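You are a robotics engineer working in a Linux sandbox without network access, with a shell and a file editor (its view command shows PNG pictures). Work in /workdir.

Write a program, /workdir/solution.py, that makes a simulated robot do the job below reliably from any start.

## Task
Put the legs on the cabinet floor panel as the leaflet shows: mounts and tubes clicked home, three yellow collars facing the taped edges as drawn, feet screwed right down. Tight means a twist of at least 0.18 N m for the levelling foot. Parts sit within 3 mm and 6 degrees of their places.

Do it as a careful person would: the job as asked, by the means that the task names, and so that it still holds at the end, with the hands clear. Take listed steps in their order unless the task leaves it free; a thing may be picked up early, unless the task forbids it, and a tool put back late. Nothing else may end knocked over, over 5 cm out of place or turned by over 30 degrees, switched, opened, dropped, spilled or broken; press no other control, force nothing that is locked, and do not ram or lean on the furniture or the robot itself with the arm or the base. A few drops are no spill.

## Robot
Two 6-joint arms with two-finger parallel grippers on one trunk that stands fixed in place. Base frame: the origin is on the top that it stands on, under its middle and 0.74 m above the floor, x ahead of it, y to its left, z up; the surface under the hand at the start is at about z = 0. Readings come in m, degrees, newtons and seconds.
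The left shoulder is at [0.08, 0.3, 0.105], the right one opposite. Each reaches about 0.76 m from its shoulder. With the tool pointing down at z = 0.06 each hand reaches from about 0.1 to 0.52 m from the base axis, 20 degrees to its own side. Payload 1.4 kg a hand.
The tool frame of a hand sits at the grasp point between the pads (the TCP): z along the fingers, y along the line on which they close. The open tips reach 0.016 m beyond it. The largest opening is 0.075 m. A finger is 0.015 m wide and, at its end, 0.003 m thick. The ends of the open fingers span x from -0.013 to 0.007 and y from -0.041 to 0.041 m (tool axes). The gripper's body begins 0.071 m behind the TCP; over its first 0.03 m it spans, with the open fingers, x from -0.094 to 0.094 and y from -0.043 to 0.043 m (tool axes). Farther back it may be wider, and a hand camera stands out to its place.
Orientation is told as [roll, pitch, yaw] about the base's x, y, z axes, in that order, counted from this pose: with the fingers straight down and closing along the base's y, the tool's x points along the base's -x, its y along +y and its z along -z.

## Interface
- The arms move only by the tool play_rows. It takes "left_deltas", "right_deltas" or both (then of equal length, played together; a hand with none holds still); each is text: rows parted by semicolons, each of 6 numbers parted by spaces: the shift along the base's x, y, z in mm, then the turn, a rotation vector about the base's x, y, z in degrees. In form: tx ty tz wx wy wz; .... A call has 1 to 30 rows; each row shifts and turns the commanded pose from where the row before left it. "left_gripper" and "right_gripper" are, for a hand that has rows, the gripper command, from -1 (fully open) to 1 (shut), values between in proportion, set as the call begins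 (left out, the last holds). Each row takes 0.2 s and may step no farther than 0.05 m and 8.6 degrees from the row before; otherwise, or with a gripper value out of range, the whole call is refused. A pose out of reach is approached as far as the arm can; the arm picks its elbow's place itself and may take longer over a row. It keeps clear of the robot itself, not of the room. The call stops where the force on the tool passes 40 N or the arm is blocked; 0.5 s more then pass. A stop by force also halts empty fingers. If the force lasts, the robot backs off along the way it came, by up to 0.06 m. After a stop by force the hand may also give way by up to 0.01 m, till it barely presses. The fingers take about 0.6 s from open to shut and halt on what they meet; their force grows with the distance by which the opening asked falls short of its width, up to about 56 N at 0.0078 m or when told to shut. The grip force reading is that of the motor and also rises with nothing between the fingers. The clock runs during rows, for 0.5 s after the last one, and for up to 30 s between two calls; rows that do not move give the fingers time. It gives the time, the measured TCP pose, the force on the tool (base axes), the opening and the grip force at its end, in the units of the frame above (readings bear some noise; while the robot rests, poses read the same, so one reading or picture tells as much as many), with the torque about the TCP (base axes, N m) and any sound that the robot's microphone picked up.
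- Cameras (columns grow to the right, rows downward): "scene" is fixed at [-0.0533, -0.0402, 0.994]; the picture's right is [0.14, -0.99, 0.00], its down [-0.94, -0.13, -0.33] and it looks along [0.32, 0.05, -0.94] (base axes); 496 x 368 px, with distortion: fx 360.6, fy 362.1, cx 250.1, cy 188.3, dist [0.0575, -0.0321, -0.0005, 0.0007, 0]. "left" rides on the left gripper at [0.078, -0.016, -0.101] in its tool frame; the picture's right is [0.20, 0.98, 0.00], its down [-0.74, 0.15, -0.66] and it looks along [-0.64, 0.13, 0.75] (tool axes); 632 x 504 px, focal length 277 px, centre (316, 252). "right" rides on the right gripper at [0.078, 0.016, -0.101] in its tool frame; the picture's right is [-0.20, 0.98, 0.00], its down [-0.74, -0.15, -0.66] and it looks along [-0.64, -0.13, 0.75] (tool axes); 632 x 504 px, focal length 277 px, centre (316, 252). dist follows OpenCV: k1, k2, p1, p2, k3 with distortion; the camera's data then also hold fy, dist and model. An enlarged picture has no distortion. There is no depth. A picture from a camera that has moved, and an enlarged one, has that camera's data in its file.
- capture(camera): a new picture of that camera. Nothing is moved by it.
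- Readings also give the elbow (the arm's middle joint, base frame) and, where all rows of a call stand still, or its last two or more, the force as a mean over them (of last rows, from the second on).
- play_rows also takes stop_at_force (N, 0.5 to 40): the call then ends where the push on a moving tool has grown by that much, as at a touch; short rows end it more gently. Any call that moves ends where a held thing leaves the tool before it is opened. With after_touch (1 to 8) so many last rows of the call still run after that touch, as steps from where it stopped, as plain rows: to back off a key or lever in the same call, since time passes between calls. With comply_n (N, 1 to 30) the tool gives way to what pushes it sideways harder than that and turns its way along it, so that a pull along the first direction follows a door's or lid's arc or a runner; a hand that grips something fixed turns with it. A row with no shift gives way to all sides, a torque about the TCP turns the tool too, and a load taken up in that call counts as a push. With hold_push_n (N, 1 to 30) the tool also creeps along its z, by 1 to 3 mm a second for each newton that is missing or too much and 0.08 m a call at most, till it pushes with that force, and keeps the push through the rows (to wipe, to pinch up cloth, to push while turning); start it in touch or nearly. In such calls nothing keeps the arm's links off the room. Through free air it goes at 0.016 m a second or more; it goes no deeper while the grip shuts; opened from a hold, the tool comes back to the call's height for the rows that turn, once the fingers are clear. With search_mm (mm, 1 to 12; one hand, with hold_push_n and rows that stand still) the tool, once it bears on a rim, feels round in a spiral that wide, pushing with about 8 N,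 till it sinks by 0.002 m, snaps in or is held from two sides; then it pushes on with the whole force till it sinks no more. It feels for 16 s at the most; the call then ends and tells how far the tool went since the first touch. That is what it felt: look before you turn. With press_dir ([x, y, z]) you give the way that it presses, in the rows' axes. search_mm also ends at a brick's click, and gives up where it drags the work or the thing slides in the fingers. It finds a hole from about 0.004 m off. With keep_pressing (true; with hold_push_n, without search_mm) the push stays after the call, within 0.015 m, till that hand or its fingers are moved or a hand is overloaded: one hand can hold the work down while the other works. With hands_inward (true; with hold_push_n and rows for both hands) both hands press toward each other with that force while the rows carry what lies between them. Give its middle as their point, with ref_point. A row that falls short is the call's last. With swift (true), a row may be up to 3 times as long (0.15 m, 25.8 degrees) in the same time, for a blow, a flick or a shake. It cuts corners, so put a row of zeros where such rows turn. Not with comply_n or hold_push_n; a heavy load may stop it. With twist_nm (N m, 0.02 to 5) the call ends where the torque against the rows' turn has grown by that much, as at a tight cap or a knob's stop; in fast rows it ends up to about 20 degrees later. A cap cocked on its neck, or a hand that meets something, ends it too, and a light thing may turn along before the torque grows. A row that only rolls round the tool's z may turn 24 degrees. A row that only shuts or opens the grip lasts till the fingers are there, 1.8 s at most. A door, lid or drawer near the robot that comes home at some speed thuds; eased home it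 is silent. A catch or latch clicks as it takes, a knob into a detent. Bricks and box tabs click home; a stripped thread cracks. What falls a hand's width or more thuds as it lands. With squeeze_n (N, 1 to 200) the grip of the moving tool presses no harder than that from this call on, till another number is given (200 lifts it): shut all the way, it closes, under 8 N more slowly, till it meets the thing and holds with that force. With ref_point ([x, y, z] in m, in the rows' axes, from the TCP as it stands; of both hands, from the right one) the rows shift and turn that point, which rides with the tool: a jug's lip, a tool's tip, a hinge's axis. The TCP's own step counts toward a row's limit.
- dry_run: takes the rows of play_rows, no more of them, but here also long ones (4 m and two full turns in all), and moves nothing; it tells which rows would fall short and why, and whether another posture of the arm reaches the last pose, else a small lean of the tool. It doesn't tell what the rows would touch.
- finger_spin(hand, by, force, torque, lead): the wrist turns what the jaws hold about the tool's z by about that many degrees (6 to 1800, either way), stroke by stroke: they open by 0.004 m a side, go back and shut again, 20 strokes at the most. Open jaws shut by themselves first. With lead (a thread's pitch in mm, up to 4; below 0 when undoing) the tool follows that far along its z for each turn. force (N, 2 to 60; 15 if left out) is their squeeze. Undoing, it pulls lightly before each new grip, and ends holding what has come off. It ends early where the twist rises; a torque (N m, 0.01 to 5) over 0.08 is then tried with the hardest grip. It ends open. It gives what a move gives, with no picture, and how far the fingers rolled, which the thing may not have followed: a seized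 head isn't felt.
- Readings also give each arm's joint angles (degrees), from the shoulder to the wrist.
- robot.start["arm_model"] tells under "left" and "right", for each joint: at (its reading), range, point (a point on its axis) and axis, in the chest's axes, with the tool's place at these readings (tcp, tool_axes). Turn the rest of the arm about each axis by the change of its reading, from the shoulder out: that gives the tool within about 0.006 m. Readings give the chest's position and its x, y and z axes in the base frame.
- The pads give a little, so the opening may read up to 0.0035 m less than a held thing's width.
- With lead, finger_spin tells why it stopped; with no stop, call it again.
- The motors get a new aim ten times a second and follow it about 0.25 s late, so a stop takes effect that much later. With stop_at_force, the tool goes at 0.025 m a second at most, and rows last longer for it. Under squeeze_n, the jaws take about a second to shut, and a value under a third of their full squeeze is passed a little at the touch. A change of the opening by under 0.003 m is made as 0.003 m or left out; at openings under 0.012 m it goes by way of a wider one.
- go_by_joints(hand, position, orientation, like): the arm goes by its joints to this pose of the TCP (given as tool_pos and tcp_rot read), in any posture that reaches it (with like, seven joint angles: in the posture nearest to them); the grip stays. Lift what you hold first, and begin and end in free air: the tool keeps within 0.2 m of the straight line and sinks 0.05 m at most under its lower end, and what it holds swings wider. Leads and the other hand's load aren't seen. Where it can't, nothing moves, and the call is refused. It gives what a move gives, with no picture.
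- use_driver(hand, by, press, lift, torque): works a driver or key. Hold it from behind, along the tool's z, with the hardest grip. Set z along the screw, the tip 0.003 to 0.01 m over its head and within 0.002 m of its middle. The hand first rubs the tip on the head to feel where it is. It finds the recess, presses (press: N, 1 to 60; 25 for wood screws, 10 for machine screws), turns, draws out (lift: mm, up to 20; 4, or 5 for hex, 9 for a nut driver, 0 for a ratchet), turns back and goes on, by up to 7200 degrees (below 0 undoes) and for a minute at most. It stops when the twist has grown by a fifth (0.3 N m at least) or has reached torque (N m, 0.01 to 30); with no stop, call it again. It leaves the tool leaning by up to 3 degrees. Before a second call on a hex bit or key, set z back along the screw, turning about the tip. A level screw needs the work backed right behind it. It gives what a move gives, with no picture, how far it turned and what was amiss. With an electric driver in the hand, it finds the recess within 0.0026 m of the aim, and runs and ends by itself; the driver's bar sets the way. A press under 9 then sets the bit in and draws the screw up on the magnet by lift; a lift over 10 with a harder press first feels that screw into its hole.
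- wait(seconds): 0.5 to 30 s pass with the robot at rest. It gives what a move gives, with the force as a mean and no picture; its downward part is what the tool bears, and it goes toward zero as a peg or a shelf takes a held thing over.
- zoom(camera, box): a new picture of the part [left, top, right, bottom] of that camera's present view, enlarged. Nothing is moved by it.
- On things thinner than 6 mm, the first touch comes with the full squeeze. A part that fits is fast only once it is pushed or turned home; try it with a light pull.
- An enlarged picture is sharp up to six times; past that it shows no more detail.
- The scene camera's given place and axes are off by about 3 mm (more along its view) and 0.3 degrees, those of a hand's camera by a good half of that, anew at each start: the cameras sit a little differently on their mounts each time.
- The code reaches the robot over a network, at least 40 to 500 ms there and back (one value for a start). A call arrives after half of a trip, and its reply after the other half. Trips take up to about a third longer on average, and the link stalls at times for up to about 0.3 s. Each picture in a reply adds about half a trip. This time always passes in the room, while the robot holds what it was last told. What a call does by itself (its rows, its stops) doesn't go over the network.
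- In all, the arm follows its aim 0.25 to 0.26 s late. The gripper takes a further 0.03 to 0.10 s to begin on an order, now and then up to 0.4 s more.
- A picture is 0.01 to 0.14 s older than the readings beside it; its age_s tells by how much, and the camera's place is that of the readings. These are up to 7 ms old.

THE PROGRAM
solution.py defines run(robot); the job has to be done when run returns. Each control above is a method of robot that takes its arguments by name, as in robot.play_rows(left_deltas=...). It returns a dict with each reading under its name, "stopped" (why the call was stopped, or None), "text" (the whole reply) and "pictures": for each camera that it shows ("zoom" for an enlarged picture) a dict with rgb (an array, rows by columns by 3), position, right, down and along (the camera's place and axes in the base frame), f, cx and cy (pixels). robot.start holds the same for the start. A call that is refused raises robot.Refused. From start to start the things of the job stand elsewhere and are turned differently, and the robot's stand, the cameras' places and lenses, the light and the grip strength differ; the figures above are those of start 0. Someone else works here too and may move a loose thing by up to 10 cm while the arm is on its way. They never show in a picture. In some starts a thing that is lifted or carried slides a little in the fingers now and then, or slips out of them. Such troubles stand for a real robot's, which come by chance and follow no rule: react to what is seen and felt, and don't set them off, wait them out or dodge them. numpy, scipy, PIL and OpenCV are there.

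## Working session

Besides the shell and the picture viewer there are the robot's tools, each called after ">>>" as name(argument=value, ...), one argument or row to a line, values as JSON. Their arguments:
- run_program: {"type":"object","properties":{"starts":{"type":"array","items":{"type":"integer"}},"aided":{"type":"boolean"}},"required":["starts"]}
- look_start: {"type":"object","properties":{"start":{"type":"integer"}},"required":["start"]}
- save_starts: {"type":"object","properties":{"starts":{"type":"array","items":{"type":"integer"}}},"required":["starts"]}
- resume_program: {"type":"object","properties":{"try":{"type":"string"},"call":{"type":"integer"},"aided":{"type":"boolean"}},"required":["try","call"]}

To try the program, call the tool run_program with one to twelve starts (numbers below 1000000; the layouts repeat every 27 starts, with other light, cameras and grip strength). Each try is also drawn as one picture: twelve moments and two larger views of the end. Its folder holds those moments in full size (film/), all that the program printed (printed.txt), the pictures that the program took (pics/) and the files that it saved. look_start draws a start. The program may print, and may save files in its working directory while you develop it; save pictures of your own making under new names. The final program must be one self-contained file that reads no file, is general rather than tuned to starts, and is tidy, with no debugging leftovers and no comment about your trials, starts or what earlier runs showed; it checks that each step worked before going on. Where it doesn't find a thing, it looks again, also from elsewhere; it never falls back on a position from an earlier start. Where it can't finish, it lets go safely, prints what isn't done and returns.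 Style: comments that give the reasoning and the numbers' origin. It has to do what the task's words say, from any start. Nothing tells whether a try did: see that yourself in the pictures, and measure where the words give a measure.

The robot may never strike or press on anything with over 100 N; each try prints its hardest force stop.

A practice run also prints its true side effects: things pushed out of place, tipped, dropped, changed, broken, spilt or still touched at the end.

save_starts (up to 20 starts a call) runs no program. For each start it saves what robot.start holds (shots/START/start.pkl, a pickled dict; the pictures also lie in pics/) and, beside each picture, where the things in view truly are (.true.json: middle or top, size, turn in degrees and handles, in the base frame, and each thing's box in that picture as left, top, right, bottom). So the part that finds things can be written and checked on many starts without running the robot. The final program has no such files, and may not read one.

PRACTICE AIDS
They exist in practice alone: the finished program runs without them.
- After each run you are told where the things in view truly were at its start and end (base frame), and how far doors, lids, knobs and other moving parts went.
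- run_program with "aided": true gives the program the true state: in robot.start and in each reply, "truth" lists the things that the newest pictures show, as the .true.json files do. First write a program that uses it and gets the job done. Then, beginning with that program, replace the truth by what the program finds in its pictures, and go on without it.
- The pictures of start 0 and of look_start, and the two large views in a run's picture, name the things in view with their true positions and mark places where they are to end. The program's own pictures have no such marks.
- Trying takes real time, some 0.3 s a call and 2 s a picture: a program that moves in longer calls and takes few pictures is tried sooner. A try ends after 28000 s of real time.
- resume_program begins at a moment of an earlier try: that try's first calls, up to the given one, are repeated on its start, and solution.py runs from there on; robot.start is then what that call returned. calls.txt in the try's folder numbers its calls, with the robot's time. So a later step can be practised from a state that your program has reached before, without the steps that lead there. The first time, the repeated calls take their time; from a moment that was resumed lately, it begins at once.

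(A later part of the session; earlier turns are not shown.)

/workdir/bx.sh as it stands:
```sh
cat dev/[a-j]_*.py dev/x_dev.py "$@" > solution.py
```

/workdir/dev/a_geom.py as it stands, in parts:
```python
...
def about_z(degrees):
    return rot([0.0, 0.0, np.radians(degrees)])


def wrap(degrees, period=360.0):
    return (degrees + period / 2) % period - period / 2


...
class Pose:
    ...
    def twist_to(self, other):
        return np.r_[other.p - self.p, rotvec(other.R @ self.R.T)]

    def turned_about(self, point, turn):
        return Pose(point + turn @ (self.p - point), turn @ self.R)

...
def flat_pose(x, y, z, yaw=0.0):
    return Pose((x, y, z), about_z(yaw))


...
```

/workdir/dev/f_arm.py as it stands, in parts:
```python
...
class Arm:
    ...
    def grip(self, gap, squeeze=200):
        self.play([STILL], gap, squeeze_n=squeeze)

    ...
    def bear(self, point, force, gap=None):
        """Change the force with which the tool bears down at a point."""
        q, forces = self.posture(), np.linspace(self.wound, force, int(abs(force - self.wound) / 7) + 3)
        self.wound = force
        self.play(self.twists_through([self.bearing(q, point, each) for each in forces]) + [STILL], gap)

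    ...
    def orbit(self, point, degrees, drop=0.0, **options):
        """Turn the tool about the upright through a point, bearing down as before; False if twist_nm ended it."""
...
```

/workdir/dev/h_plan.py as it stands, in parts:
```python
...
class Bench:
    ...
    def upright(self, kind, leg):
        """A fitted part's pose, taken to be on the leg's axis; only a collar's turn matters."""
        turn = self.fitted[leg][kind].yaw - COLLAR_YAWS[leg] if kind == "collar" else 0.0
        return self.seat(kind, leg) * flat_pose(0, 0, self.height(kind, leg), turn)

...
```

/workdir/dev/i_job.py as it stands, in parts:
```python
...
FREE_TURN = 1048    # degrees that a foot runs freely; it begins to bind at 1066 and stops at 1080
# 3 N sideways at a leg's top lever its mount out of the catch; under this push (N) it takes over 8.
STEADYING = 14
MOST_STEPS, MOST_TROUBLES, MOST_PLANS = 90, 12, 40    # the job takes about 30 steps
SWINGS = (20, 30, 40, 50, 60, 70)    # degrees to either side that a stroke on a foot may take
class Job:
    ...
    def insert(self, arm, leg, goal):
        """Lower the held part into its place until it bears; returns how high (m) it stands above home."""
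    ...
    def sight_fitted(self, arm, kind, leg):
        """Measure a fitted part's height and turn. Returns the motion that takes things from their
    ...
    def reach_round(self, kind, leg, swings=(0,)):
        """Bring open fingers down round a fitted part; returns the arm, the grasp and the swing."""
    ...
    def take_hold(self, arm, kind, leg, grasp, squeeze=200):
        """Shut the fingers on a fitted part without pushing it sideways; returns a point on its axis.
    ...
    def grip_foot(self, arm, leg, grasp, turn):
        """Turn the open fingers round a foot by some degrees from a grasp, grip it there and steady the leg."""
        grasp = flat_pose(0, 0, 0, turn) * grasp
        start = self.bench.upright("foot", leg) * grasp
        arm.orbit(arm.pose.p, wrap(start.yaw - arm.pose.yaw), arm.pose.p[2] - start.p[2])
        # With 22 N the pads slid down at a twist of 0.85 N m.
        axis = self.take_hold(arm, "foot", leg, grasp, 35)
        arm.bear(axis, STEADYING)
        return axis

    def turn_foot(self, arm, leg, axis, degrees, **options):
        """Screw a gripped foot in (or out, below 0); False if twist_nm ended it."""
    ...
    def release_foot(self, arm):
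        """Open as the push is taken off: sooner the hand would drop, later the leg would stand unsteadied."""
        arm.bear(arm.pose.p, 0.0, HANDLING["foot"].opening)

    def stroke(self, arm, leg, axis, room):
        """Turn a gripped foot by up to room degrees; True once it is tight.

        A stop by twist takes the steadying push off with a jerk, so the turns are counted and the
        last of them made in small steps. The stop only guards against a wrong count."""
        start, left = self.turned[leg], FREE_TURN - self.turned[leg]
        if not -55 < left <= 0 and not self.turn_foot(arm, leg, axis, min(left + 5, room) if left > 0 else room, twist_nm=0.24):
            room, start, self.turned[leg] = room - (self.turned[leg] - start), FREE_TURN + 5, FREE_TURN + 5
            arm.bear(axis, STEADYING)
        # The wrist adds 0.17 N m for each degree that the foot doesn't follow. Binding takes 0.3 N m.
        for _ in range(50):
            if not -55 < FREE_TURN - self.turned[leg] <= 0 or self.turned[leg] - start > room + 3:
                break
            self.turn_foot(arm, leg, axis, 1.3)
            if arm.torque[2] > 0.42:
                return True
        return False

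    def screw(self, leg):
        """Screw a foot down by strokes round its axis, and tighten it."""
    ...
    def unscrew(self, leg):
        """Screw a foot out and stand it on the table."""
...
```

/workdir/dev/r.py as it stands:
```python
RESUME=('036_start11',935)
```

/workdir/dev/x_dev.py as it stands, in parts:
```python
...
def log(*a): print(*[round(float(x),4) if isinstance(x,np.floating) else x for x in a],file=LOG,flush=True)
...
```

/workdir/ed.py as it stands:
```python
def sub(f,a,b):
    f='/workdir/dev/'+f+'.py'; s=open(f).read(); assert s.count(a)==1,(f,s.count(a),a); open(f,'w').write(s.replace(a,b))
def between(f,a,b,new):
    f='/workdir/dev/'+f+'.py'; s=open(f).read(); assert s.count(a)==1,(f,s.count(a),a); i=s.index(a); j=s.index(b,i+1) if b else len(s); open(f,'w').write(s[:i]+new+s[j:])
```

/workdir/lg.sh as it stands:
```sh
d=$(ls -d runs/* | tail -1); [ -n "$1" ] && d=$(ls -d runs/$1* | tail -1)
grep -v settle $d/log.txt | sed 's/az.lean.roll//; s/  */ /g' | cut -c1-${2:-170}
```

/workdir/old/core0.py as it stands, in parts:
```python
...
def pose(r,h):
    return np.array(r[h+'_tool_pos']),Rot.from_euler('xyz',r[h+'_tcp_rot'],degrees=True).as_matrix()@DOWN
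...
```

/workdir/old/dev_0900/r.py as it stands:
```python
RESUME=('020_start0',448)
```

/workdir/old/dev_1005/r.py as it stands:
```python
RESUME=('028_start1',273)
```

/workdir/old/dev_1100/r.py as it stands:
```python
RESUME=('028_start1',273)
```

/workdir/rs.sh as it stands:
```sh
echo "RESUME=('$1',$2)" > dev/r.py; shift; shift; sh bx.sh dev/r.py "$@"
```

```bash
cd /workdir && grep -v "panel\|true" runs/036_start6/log.txt | grep -B12 -A45 "! 671 heard" | grep "turn\|heard\|fitted" | sed 's/  */ /g' | cut -c1-100 | head -40; cat > dev/e11.py <<'EOF'
def resumed(job):
    leg=[l for l in range(4) if 'foot' in job.bench.fitted[l] and l not in job.tight][0]
    arm,grasp,swing=job.reach_round('foot',leg,SWINGS)
    def show(tag):
        log('  ',tag,arm.force,arm.torque,1000*(arm.pose.p-axis),np.degrees(P.twist_to(arm.pose)[3:]),arm.gap,arm.reply['left_gripper_force'],job.link.clicks)
    axis=job.take_hold(arm,'foot',leg,grasp,4); P=arm.pose; show('held')
    for i in range(6):
        P=P.turned_about(axis,about_z(-4))
        arm.orbit(axis,-4,0); show(i)
    arm.grip(.072)
    for k in range(2):
        axis=job.grip_foot(arm,leg,grasp,swing); P=arm.pose; show('b14')
        job.turn_foot(arm,leg,axis,120)
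        job.release_foot(arm)
        if job.link.clicks<8: break
EOF
sh rs.sh 036_start11 935 dev/e11.py
```

```text
 fitted foot 1 0.92 0.12 [-0.03 0.01 9.02] 70.0
 fitted foot 1 0.95 0.11 [-0.18 -0.1 9.37] 72.9
 turn 119.9 120 True [-2.5 -0.3 11. ] [-0.01 -0.43 0.05] [ 0.37 0.78 -4.81] 8
 fitted foot 1 1.0 0.11 [-0.24 -0.18 8.56] 70.4
 ! 671 heard : pop
 turn 118.8 239 True [-0.9 0.6 14.3] [ 0. -0.01 0.07] [ 0.04 -0.4 -2.13] 7
 ! 672 heard : snap
 fitted foot 1 0.93 0.12 [-0.27 -0.24 7.68] 71.2
 turn 119.8 358 True [-1.6 -0.8 10.9] [ 0.19 -0.1 0.08] [-0.59 -0.24 -5.77] 8
 fitted foot 1 1.0 0.11 [-0.36 -0.36 6.8 ] 71.2
 turn 119.5 478 True [-2.4 0.8 12.7] [-0.03 -0.32 0.05] [ 0.23 0.16 -4.18] 8
 fitted foot 1 1.0 0.11 [-0.45 -0.44 5.95] 73.2
 turn 119.8 598 True [-1.4 0. 11.6] [ 0. -0.16 0.04] [-0.11 -0.5 -5.66] 8
 fitted foot 1 0.96 0.11 [-0.45 -0.55 5.06] 73.4
 turn 119.2 717 True [-4.1 1.3 10.7] [-0.06 -0.08 0.15] [-0.54 -0.29 -6.36] 8
 fitted foot 1 0.96 0.11 [-0.47 -0.56 4.07] 72.4
 turn 120.0 837 True [-2.8 -0.2 10.3] [ 0.07 -0.33 0. ] [ 0.04 -0.14 -5.81] 8
 fitted foot 1 0.97 0.12 [-0.49 -0.64 3.12] 72.2
 turn 119.2 956 True [ 0.1 0.6 13.5] [-0.01 0.1 0.08] [-0.26 -0.43 -2.87] 8
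 fitted foot 1 1.0 0.11 [-0.51 -0.61 2.14] 70.5
 turn 96.1 1052 True [-1.9 -0.5 12.8] [ 0.01 -0.07 0.07] [ 0.06 0.19 -3.58] 8
 turn 1.2 1053 True [-4.6 0.2 11.8] [ 0. -0.07 0.14] [-0.21 0.54 -3.58] 8
 turn 1.3 1055 True [-1.3 -0.6 13. ] [-0.05 -0.1 0.14] [-0.18 0.07 -3.43] 8
 turn 1.4 1056 True [-2.8 -1. 11.7] [ 0. -0.1 0.14] [-0.16 0.32 -3.56] 8
 turn 1.3 1057 True [-1.8 -1. 12.1] [ 0.04 -0.08 0.16] [-0.03 0.35 -3.47] 8
 turn 1.2 1059 True [-1.9 -0.7 12.8] [ 0.04 -0.26 0.18] [ 0.11 0.41 -3.5 ] 8
 turn 1.3 1060 True [-0.7 -0.4 13.3] [-0.02 0. 0.17] [-0.17 0.35 -3.49] 8
 turn 1.0 1061 True [-1.3 0.6 12.6] [-0.05 -0.13 0.22] [-0.05 0.13 -3.52] 8
 turn 1.1 1062 True [-3. 1.1 10.4] [-0.18 -0.17 0.18] [-0.11 0.17 -3.62] 8
 turn 1.3 1063 True [-1. -1. 13.4] [ 0.03 -0.1 0.22] [ 0.03 0.13 -3.54] 8
 turn 1.6 1065 True [-2.2 -0.8 11.8] [-0.16 -0.22 0.23] [-0.06 0.16 -3.67] 8
 turn 1.0 1066 True [-0.5 -0.2 13.8] [0.09 0.01 0.23] [ 0.16 0.21 -3.47] 8
 turn 1.3 1067 True [ 1. -2.1 13.5] [0.27 0.14 0.22] [-0.03 -0.03 -3.4 ] 8
 turn 1.2 1068 True [-4.5 -0.3 10.9] [ 0.01 -0.15 0.31] [-0.21 -0.22 -3.71] 8
 turn 1.5 1070 True [-1.8 -0.6 12.1] [-0.14 -0.31 0.28] [ 0.03 0.22 -3.53] 8
 turn 0.8 1071 True [-1.7 -1.5 11.5] [ 0.11 -0.04 0.29] [-0.06 0.39 -3.64] 8
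```

>>> resume_program(
  try="036_start11",
  call=935,
)

```text
start 11: the program ran to its end; ended at 1432 s after 26 calls; force stops 0; side effects: none; picture: runs/041_start11/film.png
truly, at the start (base frame, m): cabinet floor panel middle [0.288, 0.131, 0.009], turned -90.0 degrees; plinth collar middle [0.391, 0.344, 0.012], turned -68.0 degrees; plinth collar middle [0.479, 0.439, 0.012], turned -132.0 degrees; plinth collar middle [0.488, 0.32, 0.012], turned -17.0 degrees; leg mount middle [0.168, 0.323, 0.018], turned -83.0 degrees; leg tube middle [0.381, -0.041, 0.052], turned -98.0 degrees; levelling foot middle [0.084, 0.054, 0.021], turned -86.0 degrees; leg mount middle [0.202, 0.435, 0.018], turned -119.0 degrees; leg tube middle [0.38, -0.109, 0.052], turned -108.0 degrees; levelling foot middle [0.165, -0.108, 0.021], turned -63.0 degrees; leg mount middle [0.304, 0.321, 0.018], turned -63.0 degrees; leg tube middle [0.474, 0.011, 0.052], turned -115.0 degrees; levelling foot middle [0.279, -0.052, 0.021], turned -86.0 degrees; leg mount middle [0.325, 0.43, 0.018], turned -82.0 degrees; leg tube middle [0.473, -0.151, 0.052], turned -81.0 degrees; levelling foot middle [0.261, -0.134, 0.021], turned -104.0 degrees
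truly, at the end (base frame, m): cabinet floor panel middle [0.288, 0.132, 0.009], turned -90.0 degrees; plinth collar middle [0.195, 0.04, 0.096], turned -91.0 degrees; plinth collar middle [0.193, 0.224, 0.096], turned -90.0 degrees; plinth collar middle [0.377, 0.034, 0.096], turned 1.0 degrees; leg mount middle [0.2, 0.223, 0.027], turned -90.0 degrees; leg tube middle [0.2, 0.223, 0.074], turned -67.0 degrees; levelling foot middle [0.084, 0.054, 0.021], turned -86.0 degrees; leg mount middle [0.377, 0.04, 0.027], turned 90.0 degrees; leg tube middle [0.201, 0.039, 0.074], turned -110.0 degrees; levelling foot middle [0.377, 0.224, 0.129], turned 178.0 degrees; leg mount middle [0.377, 0.224, 0.027], turned -89.0 degrees; leg tube middle [0.377, 0.224, 0.074], turned -65.0 degrees; levelling foot middle [0.201, 0.039, 0.121], turned -67.0 degrees; leg mount middle [0.201, 0.039, 0.027], turned 179.0 degrees; leg tube middle [0.377, 0.04, 0.074], turned -54.0 degrees; levelling foot middle [0.2, 0.223, 0.121], turned -72.0 degrees
```

```bash
cd /workdir; sh lg.sh "" 190 | grep -v "panel"
```

```text
 stance left 20 350 60 3.5
 fitted foot 1 0.89 0.13 [-0.06 -0.11 8.87] 66.7
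 fitted foot 1 0.96 0.11 [-0.13 -0.05 8.92] 71.6
 aimed 0 [-0.73 -0.5 0.62]
 hold [-0.21 0.03 1.63] 0.0534 [0.8 0.2 0.9]
 held [0.8 0.2 0.9] [ 0. 0.02 -0.02] [ 0.74 -0.1 -1.47] [0. 0. 0.] 0.0534 3.6 8
 0 [ 1.2 -0.8 1.1] [-0.07 0.08 0.08] [ 0.62 -0.53 -1.46] [0.17 0.07 0.59] 0.0534 3.7 8
 1 [-3.6 -0.6 0.1] [ 0.01 -0.09 0.06] [ 0.82 -0.15 -1.6 ] [0.04 0.13 0.55] 0.0534 3.8 8
 2 [0.8 0.3 0.7] [-0.06 -0.01 0.06] [ 0.7 -0.66 -1.53] [0.05 0.04 0.38] 0.0534 3.2 8
 3 [-4.8 1.3 -0.5] [-0.05 -0.11 0.07] [ 0.62 -1.86 -1.83] [0.04 0.16 0.27] 0.0534 3.7 8
 4 [-1.5 -0.6 1. ] [-0.02 0.04 0.05] [ 0.91 -0.89 -1.83] [0.12 0.24 0.49] 0.0534 3.6 8
 5 [-1.4 0. 0.9] [ 0.02 -0.04 0.04] [ 0.78 -0.78 -1.8 ] [0.04 0.07 0.41] 0.0534 3.9 8
 fitted foot 1 0.98 0.11 [-0.11 -0.21 9.14] 70.9
 aimed 1 [-0.07 -0.15 -1.41]
 hold [ 0.19 0.13 -0.99] 0.053 [-2.3 1.7 0.1]
 ! 959 heard : pop
 b14 [ 0.3 0.7 13.1] [-0.24 -0.32 -0.01] [-0.51 -0.22 -0.61] [0. 0. 0.] 0.053 33.2 7
 turn 119.4 119 True [-1.2 -0.2 12.8] [-0.13 0.25 0.02] [-1.52 -0.36 -1.78] 7
end 961 cpu 2 real 45
```

```bash
cd /workdir && cat > dev/e11.py <<'EOF'
def resumed(job):
    leg=[l for l in range(4) if 'foot' in job.bench.fitted[l] and l not in job.tight][0]
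    arm,grasp,swing=job.reach_round('foot',leg,SWINGS)
    def show(tag):
        log('  ',tag,arm.force,arm.torque,1000*(arm.pose.p-axis),np.degrees(P.twist_to(arm.pose)[3:]),arm.gap,arm.reply['left_gripper_force'],job.link.clicks)
    axis=job.take_hold(arm,'foot',leg,grasp,6); P=arm.pose; show('held')
    arm.bear(axis,7); show('b7')
    for i in range(6):
        P=P.turned_about(axis,about_z(-4))
        arm.orbit(axis,-4,0); show(i)
    job.release_foot(arm)
    for k in range(7):
        axis=job.grip_foot(arm,leg,grasp,swing); P=arm.pose; show('b14')
        job.turn_foot(arm,leg,axis,120)
        job.release_foot(arm)
        if job.link.clicks<8: break
EOF
sh rs.sh 036_start11 935 dev/e11.py
```

```text
(no output)
```

>>> resume_program(
  try="036_start11",
  call=935,
)

```text
start 11: the program ran to its end; ended at 1436 s after 28 calls; force stops 0; side effects: none; picture: runs/042_start11/film.png
truly, at the start (base frame, m): cabinet floor panel middle [0.288, 0.131, 0.009], turned -90.0 degrees; plinth collar middle [0.391, 0.344, 0.012], turned -68.0 degrees; plinth collar middle [0.479, 0.439, 0.012], turned -132.0 degrees; plinth collar middle [0.488, 0.32, 0.012], turned -17.0 degrees; leg mount middle [0.168, 0.323, 0.018], turned -83.0 degrees; leg tube middle [0.381, -0.041, 0.052], turned -98.0 degrees; levelling foot middle [0.084, 0.054, 0.021], turned -86.0 degrees; leg mount middle [0.202, 0.435, 0.018], turned -119.0 degrees; leg tube middle [0.38, -0.109, 0.052], turned -108.0 degrees; levelling foot middle [0.165, -0.108, 0.021], turned -63.0 degrees; leg mount middle [0.304, 0.321, 0.018], turned -63.0 degrees; leg tube middle [0.474, 0.011, 0.052], turned -115.0 degrees; levelling foot middle [0.279, -0.052, 0.021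], turned -86.0 degrees; leg mount middle [0.325, 0.43, 0.018], turned -82.0 degrees; leg tube middle [0.473, -0.151, 0.052], turned -81.0 degrees; levelling foot middle [0.261, -0.134, 0.021], turned -104.0 degrees
truly, at the end (base frame, m): cabinet floor panel middle [0.288, 0.132, 0.009], turned -90.0 degrees; plinth collar middle [0.195, 0.04, 0.096], turned -91.0 degrees; plinth collar middle [0.193, 0.224, 0.096], turned -90.0 degrees; plinth collar middle [0.377, 0.034, 0.096], turned 1.0 degrees; leg mount middle [0.2, 0.223, 0.027], turned -90.0 degrees; leg tube middle [0.2, 0.223, 0.074], turned -67.0 degrees; levelling foot middle [0.084, 0.054, 0.021], turned -86.0 degrees; leg mount middle [0.377, 0.04, 0.027], turned 90.0 degrees; leg tube middle [0.201, 0.039, 0.074], turned -110.0 degrees; levelling foot middle [0.376, 0.224, 0.129], turned 177.0 degrees; leg mount middle [0.376, 0.224, 0.027], turned -89.0 degrees; leg tube middle [0.376, 0.224, 0.074], turned -65.0 degrees; levelling foot middle [0.201, 0.039, 0.121], turned -67.0 degrees; leg mount middle [0.201, 0.039, 0.027], turned 179.0 degrees; leg tube middle [0.377, 0.04, 0.074], turned -54.0 degrees; levelling foot middle [0.2, 0.223, 0.121], turned -72.0 degrees
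```

```bash
cd /workdir; sh lg.sh "" 190 | grep -v "panel"
```

```text
 stance left 20 350 60 3.5
 fitted foot 1 0.88 0.12 [-0.08 -0.1 8.94] 72.5
 fitted foot 1 0.94 0.12 [-0.16 -0.08 8.97] 72.9
 aimed 0 [0.18 0.34 0.95]
 hold [0.44 0.42 0.99] 0.0532 [-0.8 0.9 -0.5]
 held [-0.8 0.9 -0.5] [-0.01 -0.03 -0.02] [-0. 0.43 -1.08] [0. 0. 0.] 0.0532 5.7 8
 b7 [0.7 0.1 7.7] [ 0.03 0. -0.06] [ 0.05 0.94 -1.81] [0.15 0.26 0.12] 0.0532 6.1 8
 0 [-0.5 -0.3 5.4] [-0.05 0.01 0.05] [-0.01 0.96 -1.92] [0.43 0.29 0.49] 0.0532 6.1 8
 1 [-0.1 0.2 6. ] [-0.06 0. 0.08] [-0.12 0.29 -1.93] [0.5 0.26 0.54] 0.0532 6.3 8
 2 [-1. -0.4 6. ] [0. 0. 0.04] [-0.14 0.2 -2.04] [0.56 0.23 0.38] 0.0532 6.2 8
 3 [-0.5 0.9 5. ] [-0.01 -0.01 0.09] [-0.16 0.2 -2.07] [0.56 0.11 0.41] 0.0532 7.0 8
 4 [-1.2 0.6 4.7] [ 0.02 -0.04 0.09] [-0.19 0.09 -2.12] [ 0.53 -0.01 0.43] 0.0532 6.2 8
 5 [-1.8 -1.4 4.1] [ 0.05 -0.04 0.05] [-0.01 0.47 -2.25] [0.39 0.06 0.38] 0.0532 6.4 8
 fitted foot 1 1.0 0.11 [-0.17 -0.21 9.2 ] 72.6
 aimed 1 [-0.74 -0.23 -0.03]
 hold [-1. 0.21 0.05] 0.053 [ 0.4 0.3 -0.4]
 b14 [ 1.3 0.7 13.7] [-0.09 0.03 -0.07] [-0.66 0.49 -1.1 ] [0. 0. 0.] 0.053 33.6 8
 ! 962 heard : pop
 turn 119.9 120 True [-1.1 -0.4 12. ] [-0.02 -0.13 0.03] [-0.39 -1.16 -2.53] 7
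end 963 cpu 2 real 49
```

```bash
cd /workdir && cat > dev/e11.py <<'EOF'
def resumed(job):
    leg=[l for l in range(4) if 'foot' in job.bench.fitted[l] and l not in job.tight][0]
    arm,grasp,swing=job.reach_round('foot',leg,SWINGS)
    def show(tag):
        log('  ',tag,arm.force,arm.torque,1000*(arm.pose.p-axis),np.degrees(P.twist_to(arm.pose)[3:]),arm.gap,arm.reply['left_gripper_force'],job.link.clicks)
    for sq,b in [(6,7)]*3+[(12,10)]*2+[(35,14)]*3:
        g=flat_pose(0,0,0,swing)*grasp; start=job.bench.upright('foot',leg)*g
        arm.orbit(arm.pose.p,wrap(start.yaw-arm.pose.yaw),arm.pose.p[2]-start.p[2])
        axis=job.take_hold(arm,'foot',leg,g,sq); P=arm.pose
        arm.bear(axis,b); show((sq,b))
        job.turn_foot(arm,leg,axis,120)
        job.release_foot(arm)
        if job.link.clicks<8: break
    job.sight_fitted(arm,'foot',leg)
EOF
sh rs.sh 036_start11 935 dev/e11.py
```

```text
(no output)
```

>>> resume_program(
  try="036_start11",
  call=935,
)

```text
start 11: the program ran to its end; ended at 1500 s after 53 calls; force stops 0; side effects: none; picture: runs/043_start11/film.png
truly, at the start (base frame, m): cabinet floor panel middle [0.288, 0.131, 0.009], turned -90.0 degrees; plinth collar middle [0.391, 0.344, 0.012], turned -68.0 degrees; plinth collar middle [0.479, 0.439, 0.012], turned -132.0 degrees; plinth collar middle [0.488, 0.32, 0.012], turned -17.0 degrees; leg mount middle [0.168, 0.323, 0.018], turned -83.0 degrees; leg tube middle [0.381, -0.041, 0.052], turned -98.0 degrees; levelling foot middle [0.084, 0.054, 0.021], turned -86.0 degrees; leg mount middle [0.202, 0.435, 0.018], turned -119.0 degrees; leg tube middle [0.38, -0.109, 0.052], turned -108.0 degrees; levelling foot middle [0.165, -0.108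, 0.021], turned -63.0 degrees; leg mount middle [0.304, 0.321, 0.018], turned -63.0 degrees; leg tube middle [0.474, 0.011, 0.052], turned -115.0 degrees; levelling foot middle [0.279, -0.052, 0.021], turned -86.0 degrees; leg mount middle [0.325, 0.43, 0.018], turned -82.0 degrees; leg tube middle [0.473, -0.151, 0.052], turned -81.0 degrees; levelling foot middle [0.261, -0.134, 0.021], turned -104.0 degrees
truly, at the end (base frame, m): cabinet floor panel middle [0.288, 0.132, 0.009], turned -90.0 degrees; plinth collar middle [0.195, 0.04, 0.096], turned -91.0 degrees; plinth collar middle [0.193, 0.224, 0.096], turned -90.0 degrees; plinth collar middle [0.377, 0.034, 0.096], turned 1.0 degrees; leg mount middle [0.2, 0.223, 0.027], turned -90.0 degrees; leg tube middle [0.2, 0.223, 0.074], turned -67.0 degrees; levelling foot middle [0.084, 0.054, 0.021], turned -86.0 degrees; leg mount middle [0.377, 0.04, 0.027], turned 90.0 degrees; leg tube middle [0.201, 0.039, 0.074], turned -110.0 degrees; levelling foot middle [0.376, 0.224, 0.124], turned -35.0 degrees; leg mount middle [0.376, 0.224, 0.027], turned -89.0 degrees; leg tube middle [0.376, 0.224, 0.074], turned -65.0 degrees; levelling foot middle [0.201, 0.039, 0.121], turned -67.0 degrees; leg mount middle [0.201, 0.039, 0.027], turned 179.0 degrees; leg tube middle [0.377, 0.04, 0.074], turned -54.0 degrees; levelling foot middle [0.2, 0.223, 0.121], turned -72.0 degrees
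```

```bash
cd /workdir; sh lg.sh "" 190 | grep -v "panel"
```

```text
 stance left 20 350 60 3.5
 fitted foot 1 0.82 0.12 [-0.11 -0.03 8.95] 71.9
 fitted foot 1 0.98 0.11 [-0.15 -0.11 9.3 ] 66.3
 aimed 1 [-0.34 -0.28 0.33]
 hold [0.04 0.17 0.27] 0.0534 [-0.2 0.7 -0.7]
 (6, 7) [-1. 0.8 6.1] [-0.04 -0.06 0. ] [-0.28 0.34 -0.85] [ 0.06 0.07 -0.07] 0.0534 5.9 8
 turn 119.7 120 True [-2. -0.9 3.6] [ 0.01 -0.09 0.07] [-0.18 -0.97 -2.72] 8
 fitted foot 1 0.98 0.12 [-0.16 -0.24 8.5 ] 63.4
 aimed 1 [0.34 0.28 0.81]
 hold [0.74 0.16 0.68] 0.0532 [-0.7 0.5 -0.2]
 (6, 7) [0.4 0.4 5.8] [ 0.01 0. -0.01] [-0.83 -0.13 -1.96] [-0.04 -0.2 0.02] 0.0532 6.4 8
 turn 119.7 239 True [-1. -1.3 5.7] [ 0.03 -0.11 0.06] [-0.32 -0.62 -3.09] 8
 fitted foot 1 0.95 0.12 [-0.15 -0.36 7.76] 61.8
 aimed 1 [-0.19 0.01 -1.28]
 hold [ 0.05 -0.06 -0.74] 0.0527 [-1.2 0.1 0.4]
 (6, 7) [-0.1 -0.3 7.9] [-0.02 0.01 -0.03] [-0.17 -0.05 -0.1 ] [-0.02 0.14 0.14] 0.0527 6.6 8
 turn 120.0 359 True [-0.6 -0.9 5.1] [ 0.04 -0.07 0.05] [ 0.09 -0.84 -2.04] 8
 fitted foot 1 0.98 0.12 [-0.16 -0.44 6.89] 61.7
 aimed 1 [-0.26 0.07 0.36]
 hold [-0.04 0.02 0.36] 0.0531 [-0.5 -0.6 0.1]
 (12, 10) [-3.9 0.5 8.2] [ 0.01 -0.07 0.02] [-0.7 0.23 -1.62] [0.01 0.26 0. ] 0.0531 9.8 8
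 turn 119.7 479 True [-1.3 -1. 8.3] [ 0.08 -0.06 0.09] [ 0.16 -0.33 -3.06] 8
 fitted foot 1 1.0 0.12 [-0.14 -0.47 6.04] 63.2
 aimed 1 [ 0.03 -0.34 -0.45]
 hold [ 0.64 -0.55 -0.01] 0.0531 [-0.9 0.2 0.4]
 (12, 10) [1. 0.2 9.8] [-0.01 0.08 0.02] [-0.44 -0.39 -1.43] [ 0.09 0.07 -0.02] 0.0531 10.1 8
 turn 119.9 599 True [-3.4 -1.7 7.3] [ 0.05 -0.08 0.1 ] [-0.32 -1.99 -2.8 ] 8
 fitted foot 1 0.97 0.12 [-0.19 -0.59 5.17] 61.9
 aimed 1 [-0.63 0.14 -1.06]
 hold [-0.32 -0.13 -0.54] 0.052 [-0.6 1.2 0.6]
 (35, 14) [-0.1 0. 14.4] [-0.03 0.04 -0.05] [-0.28 0.06 -1.04] [ 0.11 0.28 -0.02] 0.052 31.9 8
 ! 986 heard : pop
 turn 119.3 718 True [-1.2 -0.7 12.7] [-0.17 0.3 0.01] [-0.7 -1.37 -2.33] 7
 fitted foot 1 0.96 0.1 [ 0.1 -0.42 4.1 ] 67.2
end 988 cpu 3 real 125
```

```bash
cd /workdir && cat > /tmp/p2.py <<'EOF'
import sys; sys.path.insert(0,'/workdir')
from ed import *
between('i_job','# 3 N sideways at','MOST_STEPS','''# 3 N sideways at a leg's top can lever its mount out of the catch, and a hard grip passes the
# wrist's friction on to it. So a foot is turned with a light squeeze (N), under a steadying push (N).
LIGHT, FIRM, STEADYING = 9, 18, 8    # pads carry a twist of about 0.04 N m for each newton of squeeze
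''')
sub('i_job','''        # With 22 N the pads slid down at a twist of 0.85 N m.
        axis = self.take_hold(arm, "foot", leg, grasp, 35)
''','''        axis = self.take_hold(arm, "foot", leg, grasp, LIGHT if self.turned[leg] < FREE_TURN else FIRM)
''')
sub('i_job','''            self.turn_foot(arm, leg, axis, 1.3)
''','''            self.turn_foot(arm, leg, axis, 1.3, squeeze_n=FIRM)
''')
EOF
python3 /tmp/p2.py; cat > dev/e11.py <<'EOF'
def resumed(job):
    leg=[l for l in range(4) if 'foot' in job.bench.fitted[l] and l not in job.tight][0]
    job.screw(leg); log('tight',job.tight,job.link.clicks)
    if job.link.clicks==8:
        job.unscrew(leg); log('out',job.link.clicks)
EOF
sh rs.sh 036_start11 935 dev/e11.py
```

```text
(no output)
```

>>> resume_program(
  try="036_start11",
  call=935,
)

```text
start 11: the program ran to its end; ended at 1808 s after 218 calls; force stops 0; side effects: none; picture: runs/044_start11/film.png
truly, at the start (base frame, m): cabinet floor panel middle [0.288, 0.131, 0.009], turned -90.0 degrees; plinth collar middle [0.391, 0.344, 0.012], turned -68.0 degrees; plinth collar middle [0.479, 0.439, 0.012], turned -132.0 degrees; plinth collar middle [0.488, 0.32, 0.012], turned -17.0 degrees; leg mount middle [0.168, 0.323, 0.018], turned -83.0 degrees; leg tube middle [0.381, -0.041, 0.052], turned -98.0 degrees; levelling foot middle [0.084, 0.054, 0.021], turned -86.0 degrees; leg mount middle [0.202, 0.435, 0.018], turned -119.0 degrees; leg tube middle [0.38, -0.109, 0.052], turned -108.0 degrees; levelling foot middle [0.165, -0.108, 0.021], turned -63.0 degrees; leg mount middle [0.304, 0.321, 0.018], turned -63.0 degrees; leg tube middle [0.474, 0.011, 0.052], turned -115.0 degrees; levelling foot middle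 [0.279, -0.052, 0.021], turned -86.0 degrees; leg mount middle [0.325, 0.43, 0.018], turned -82.0 degrees; leg tube middle [0.473, -0.151, 0.052], turned -81.0 degrees; levelling foot middle [0.261, -0.134, 0.021], turned -104.0 degrees
truly, at the end (base frame, m): cabinet floor panel middle [0.288, 0.132, 0.009], turned -90.0 degrees; plinth collar middle [0.195, 0.04, 0.096], turned -91.0 degrees; plinth collar middle [0.193, 0.224, 0.096], turned -90.0 degrees; plinth collar middle [0.377, 0.034, 0.096], turned 1.0 degrees; leg mount middle [0.2, 0.223, 0.027], turned -90.0 degrees; leg tube middle [0.2, 0.223, 0.074], turned -67.0 degrees; levelling foot middle [0.084, 0.054, 0.021], turned -86.0 degrees; leg mount middle [0.377, 0.04, 0.027], turned 90.0 degrees; leg tube middle [0.201, 0.039, 0.074], turned -110.0 degrees; levelling foot middle [0.288, 0.133, 0.039], turned 151.0 degrees; leg mount middle [0.376, 0.224, 0.027], turned -89.0 degrees; leg tube middle [0.376, 0.224, 0.074], turned -65.0 degrees; levelling foot middle [0.201, 0.039, 0.121], turned -67.0 degrees; leg mount middle [0.201, 0.039, 0.027], turned 179.0 degrees; leg tube middle [0.377, 0.04, 0.074], turned -54.0 degrees; levelling foot middle [0.2, 0.223, 0.121], turned -72.0 degrees
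```

```bash
cd /workdir; sh lg.sh "" 190 | grep -v "panel\|aimed"
```

```text
 stance left 20 350 60 3.5
 fitted foot 1 0.8 0.12 [-0.08 -0.02 8.85] 71.8
 fitted foot 1 0.97 0.11 [-0.11 -0.2 9.17] 72.1
 hold [1.57 0.48 0.47] 0.0531 [ 0.5 -0.4 -0.5]
 turn 119.7 120 True [-2.1 -1.3 5. ] [ 0.06 -0.25 0.05] [-0.23 1.37 -2.92] 8
 fitted foot 1 0.98 0.12 [-0.11 -0.27 8.31] 71.6
 hold [-0.65 -0.34 0.67] 0.0531 [-1.2 0.1 -0.6]
 turn 119.7 239 True [-2.5 -0.6 5.8] [ 0.03 -0.16 0.04] [ 0.26 -2.03 -2.73] 8
 fitted foot 1 1.0 0.11 [-0.13 -0.32 7.58] 71.9
 hold [-0.44 0.09 -0.16] 0.0528 [-0.9 0.9 0.6]
 turn 119.3 359 True [-1.4 -0.3 5.6] [ 0.07 -0.07 0.02] [ 0.15 -0.67 -2.18] 8
 fitted foot 1 0.98 0.12 [-0.15 -0.41 6.82] 71.3
 hold [ 0.68 -0.05 0.09] 0.0531 [-0.2 0.3 0.3]
 turn 120.0 479 True [-1.3 -0.4 5.9] [ 0.06 -0.14 0.09] [-0.35 -0.25 -2.66] 8
 fitted foot 1 1.0 0.12 [-0.1 -0.52 5.88] 72.4
 hold [0.87 0.15 0.41] 0.0531 [ 0. 0.1 -0.4]
 turn 120.2 599 True [-2. -1.3 6. ] [ 0.09 -0.08 0.07] [-0.24 -0.3 -3.29] 8
 fitted foot 1 0.98 0.12 [-0.14 -0.62 4.96] 72.5
 hold [-0.08 0.08 0.49] 0.0527 [-1.3 -0.4 -0.5]
 turn 119.9 719 True [ 2.5 -0.6 8.1] [ 0.03 -0.01 0.09] [ 0.06 -1.71 -3.17] 8
 fitted foot 1 0.98 0.12 [-0.16 -0.65 4.09] 73.1
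 hold [ 0.32 -0.19 -0.84] 0.0531 [-0.8 0.2 0.6]
 turn 119.8 839 True [-0.9 -0.8 6.2] [ 0.07 -0.14 0.08] [ 0.11 -1.08 -1.63] 8
 fitted foot 1 1.0 0.12 [-0.21 -0.69 3.14] 73.0
 hold [-0.63 0.13 0.74] 0.0531 [ 0.4 0.9 -0.2]
 turn 119.7 958 True [-1.8 0.2 5.4] [ 0.02 -0.15 0.05] [-0. -1.61 -2.75] 8
 fitted foot 1 0.98 0.12 [-0.21 -0.72 2.19] 72.7
 hold [ 0.96 -0.16 0.89] 0.0525 [-0.3 -0.1 0.6]
 turn 94.3 1053 True [-0.8 -1.1 6.3] [-0.06 -0.04 0.11] [-0.13 -0.56 -3.04] 8
 turn 1.4 1054 True [-2. -0.6 7. ] [ 0.03 -0.1 0.07] [ 0.21 -0.6 -3. ] 8
 turn 1.2 1055 True [-2.4 0.3 5.8] [ 0.01 -0.04 0.06] [-0.08 -0.49 -3.02] 8
 turn 1.1 1056 True [-0.5 -0.9 7.4] [-0.05 -0.06 0.13] [ 0.01 -0.79 -3. ] 8
 turn 1.2 1057 True [-0.4 -1.2 7.6] [-0.01 -0.06 0.14] [ 0.1 -0.58 -3.01] 8
 turn 1.3 1059 True [-0.9 -0.1 8.4] [0.05 0.08 0.11] [-0.1 -0.5 -3.02] 8
 turn 1.3 1060 True [-2. -0.5 5.9] [ 0. -0.05 0.14] [ 0.09 -0.69 -3.01] 8
 turn 1.2 1061 True [ 2.7 -2.6 10.3] [ 0.08 -0.05 0.2 ] [ 0.18 -0.79 -2.82] 8
 turn 1.3 1063 True [-0.9 -2.7 7.3] [0.07 0.01 0.16] [-0.02 -0.58 -3.03] 8
 turn 1.2 1064 True [ 1.4 -1.3 8.3] [ 0.04 -0.02 0.17] [-0.02 -0.89 -3.02] 8
 turn 1.1 1065 True [-0.4 -1.2 6.9] [0.1 0.02 0.18] [-0.03 -0.67 -3.03] 8
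 turn 1.6 1066 True [-3.9 0.2 5.9] [-0.03 -0.07 0.1 ] [-0.1 -0.85 -3.22] 8
 turn 0.8 1067 True [-2.1 0.6 6.7] [ 0.01 -0.09 0.22] [ 0.09 -1.01 -3.12] 8
 turn 1.3 1069 True [-1.8 -0.7 7. ] [-0.06 -0.07 0.27] [ 0.07 -1.38 -3.21] 8
 turn 1.3 1070 True [-0.2 -1.1 7.3] [ 0.04 -0.01 0.24] [-0.14 -0.85 -3.33] 8
 turn 1.1 1071 True [-0.6 -1.9 6. ] [0.05 0.13 0.28] [-0.14 -0.76 -3.4 ] 8
 turn 1.2 1072 True [-0.9 -1.2 7.3] [-0.04 0.09 0.23] [-0.24 -1.06 -3.4 ] 8
 turn 1.4 1074 True [-1.8 -0.9 5.9] [0.02 0.02 0.3 ] [-0.05 -0.77 -3.4 ] 8
 turn 1.5 1075 True [-0.6 -1.4 6.9] [0. 0.04 0.3 ] [-0.16 -0.66 -3.41] 8
 turn 0.8 1076 True [-1.1 -1.7 7.4] [ 0.01 -0.02 0.35] [-0.05 -0.77 -3.5 ] 8
 turn 1.3 1077 True [-1.1 -2.1 7.9] [-0.06 0.02 0.33] [-0.05 -0.86 -3.48] 8
 turn 1.6 1079 True [-2.3 -1.7 6.8] [-0.04 -0.12 0.31] [ 0.04 -0.75 -3.57] 8
 turn 1.2 1080 True [-3.6 -0.9 3.9] [-0.05 -0.11 0.39] [-0.65 -1.45 -3.38] 8
 turn 1.4 1081 True [-0.8 -2.1 7.7] [ 0.01 -0.1 0.34] [-0.14 -1.16 -3.25] 8
 fitted foot 1 0.97 0.12 [-0.24 -0.75 1.24] 73.1
 hold [ 1.15 0. -0.4 ] 0.053 [-1.9 1.1 -0.6]
 turn 0.3 1082 True [ 0.4 -1.1 7.5] [-0.03 -0.01 0.17] [-1. -0.71 -0.82] 8
 turn 0.4 1082 True [ 0.6 -0.6 7.7] [0. 0.03 0.31] [-1.01 -0.44 -0.85] 8
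 turn 0.7 1083 True [-0.6 -0.6 8. ] [-0.05 -0.1 0.44] [-0.91 -0.34 -0.94] 8
 fitted foot 1 1.0 0.12 [-0.31 -0.86 1.32] 73.3
tight {1, 2, 3} 8
 stance left 15 350 60 3.3
 fitted foot 1 0.92 0.13 [-0.18 -0.66 0.73] 72.7
 fitted foot 1 0.97 0.11 [-0.03 -0.47 0.76] 73.2
 hold [-1.29 0.05 -1.7 ] 0.0526 [ 4.6 -1.8 3.4]
 turn -119.5 963 True [ 0.1 -0.2 7.1] [ 0.03 0.01 -0.09] [0.2 2.18 1.97] 8
 fitted foot 1 0.97 0.11 [ 0.16 -0.47 1.64] 72.1
 hold [-0.7 0.24 1.42] 0.0528 [1.8 0.5 0.9]
 turn -119.9 843 True [-1.1 2.4 6.7] [-0.02 -0.03 -0.08] [ 0.35 1.26 -1.42] 8
 fitted foot 1 1.0 0.11 [ 0.21 -0.42 2.64] 73.2
 hold [-0.1 0.14 1.39] 0.0531 [ 4.2 -0.5 2.1]
 turn -119.6 724 True [-0.4 0.6 7.5] [ 0.1 0.07 -0.02] [-0.19 1.84 -1.52] 8
 fitted foot 1 0.89 0.1 [ 0.28 -0.38 3.63] 73.6
 hold [ 0.53 0.55 -0.55] 0.053 [-3.5 0. -0.2]
 turn -119.6 604 True [-0.1 0.4 8.1] [ 0.16 0.1 -0.05] [-0.81 1.16 0.21] 8
 fitted foot 1 0.97 0.1 [ 0.37 -0.36 4.58] 73.5
 hold [-1.39 0.13 -0.41] 0.0527 [ 0.1 1.3 -0.1]
 turn -119.8 484 True [0.8 0.7 7.3] [ 0.05 0.02 -0.07] [ 0.2 1.24 -0.24] 8
 fitted foot 1 0.98 0.11 [ 0.36 -0.32 5.58] 72.3
 hold [ 0.78 0.58 -0.43] 0.0531 [-0.3 0.5 1. ]
 turn -119.2 365 True [0.4 1.1 8. ] [ 0. -0.04 -0.05] [-0.52 0.32 0.03] 8
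 fitted foot 1 0.97 0.1 [ 0.43 -0.34 6.52] 73.7
 hold [-0.43 0.61 0.08] 0.0531 [-0.3 0.6 1.2]
 turn -119.9 245 True [-1.4 0.9 5.8] [ 0.01 -0.02 -0.07] [0.62 2.26 0.01] 8
 fitted foot 1 0.89 0.11 [ 0.38 -0.23 7.56] 74.7
 hold [-0.01 0.29 0.86] 0.0526 [0. 0.1 1.7]
 turn -119.7 126 True [ 0. -0.1 7.5] [-0.01 -0.09 -0.02] [ 0.53 1.67 -0.66] 8
 fitted foot 1 0.94 0.11 [ 0.38 -0.22 8.52] 74.4
 hold [-0.47 0.28 -0.39] 0.0529 [-0.1 -0.1 0.2]
 turn -119.5 6 True [0.5 0.8 8.3] [ 0.07 0.02 -0.05] [0.32 1.58 0.56] 8
 fitted foot 1 0.94 0.11 [ 0.43 -0.17 9.1 ] 73.9
 hold [-1.65 0.58 -0.71] 0.0532 [-0.6 -0.1 0.7]
 turn -119.2 0 True [-0.7 0.4 4.5] [-0.06 -0.08 -0.01] [-0.27 0.21 -1.77] 8
 fitted foot 1 0.94 0.11 [ 0.4 -0.17 9.09] 75.9
 hold [-0.75 -0.32 0.99] 0.0526 [-0.1 0.6 0. ]
 turn -119.4 0 True [-0.6 -0.1 5.4] [-0.02 -0.09 -0.02] [-0.04 0.39 -1.8 ] 8
 fitted foot 1 0.93 0.1 [ 0.35 -0.02 9.19] 73.8
 hold [0.35 0.42 1. ] 0.053 [-1. -0.3 0.6]
 held 0.91 0.11 [-2.02 1.03 -1.76] [-0.44 -0.45 -0.02] y 0.08
out 8
end 1153 cpu 11 real 525
```

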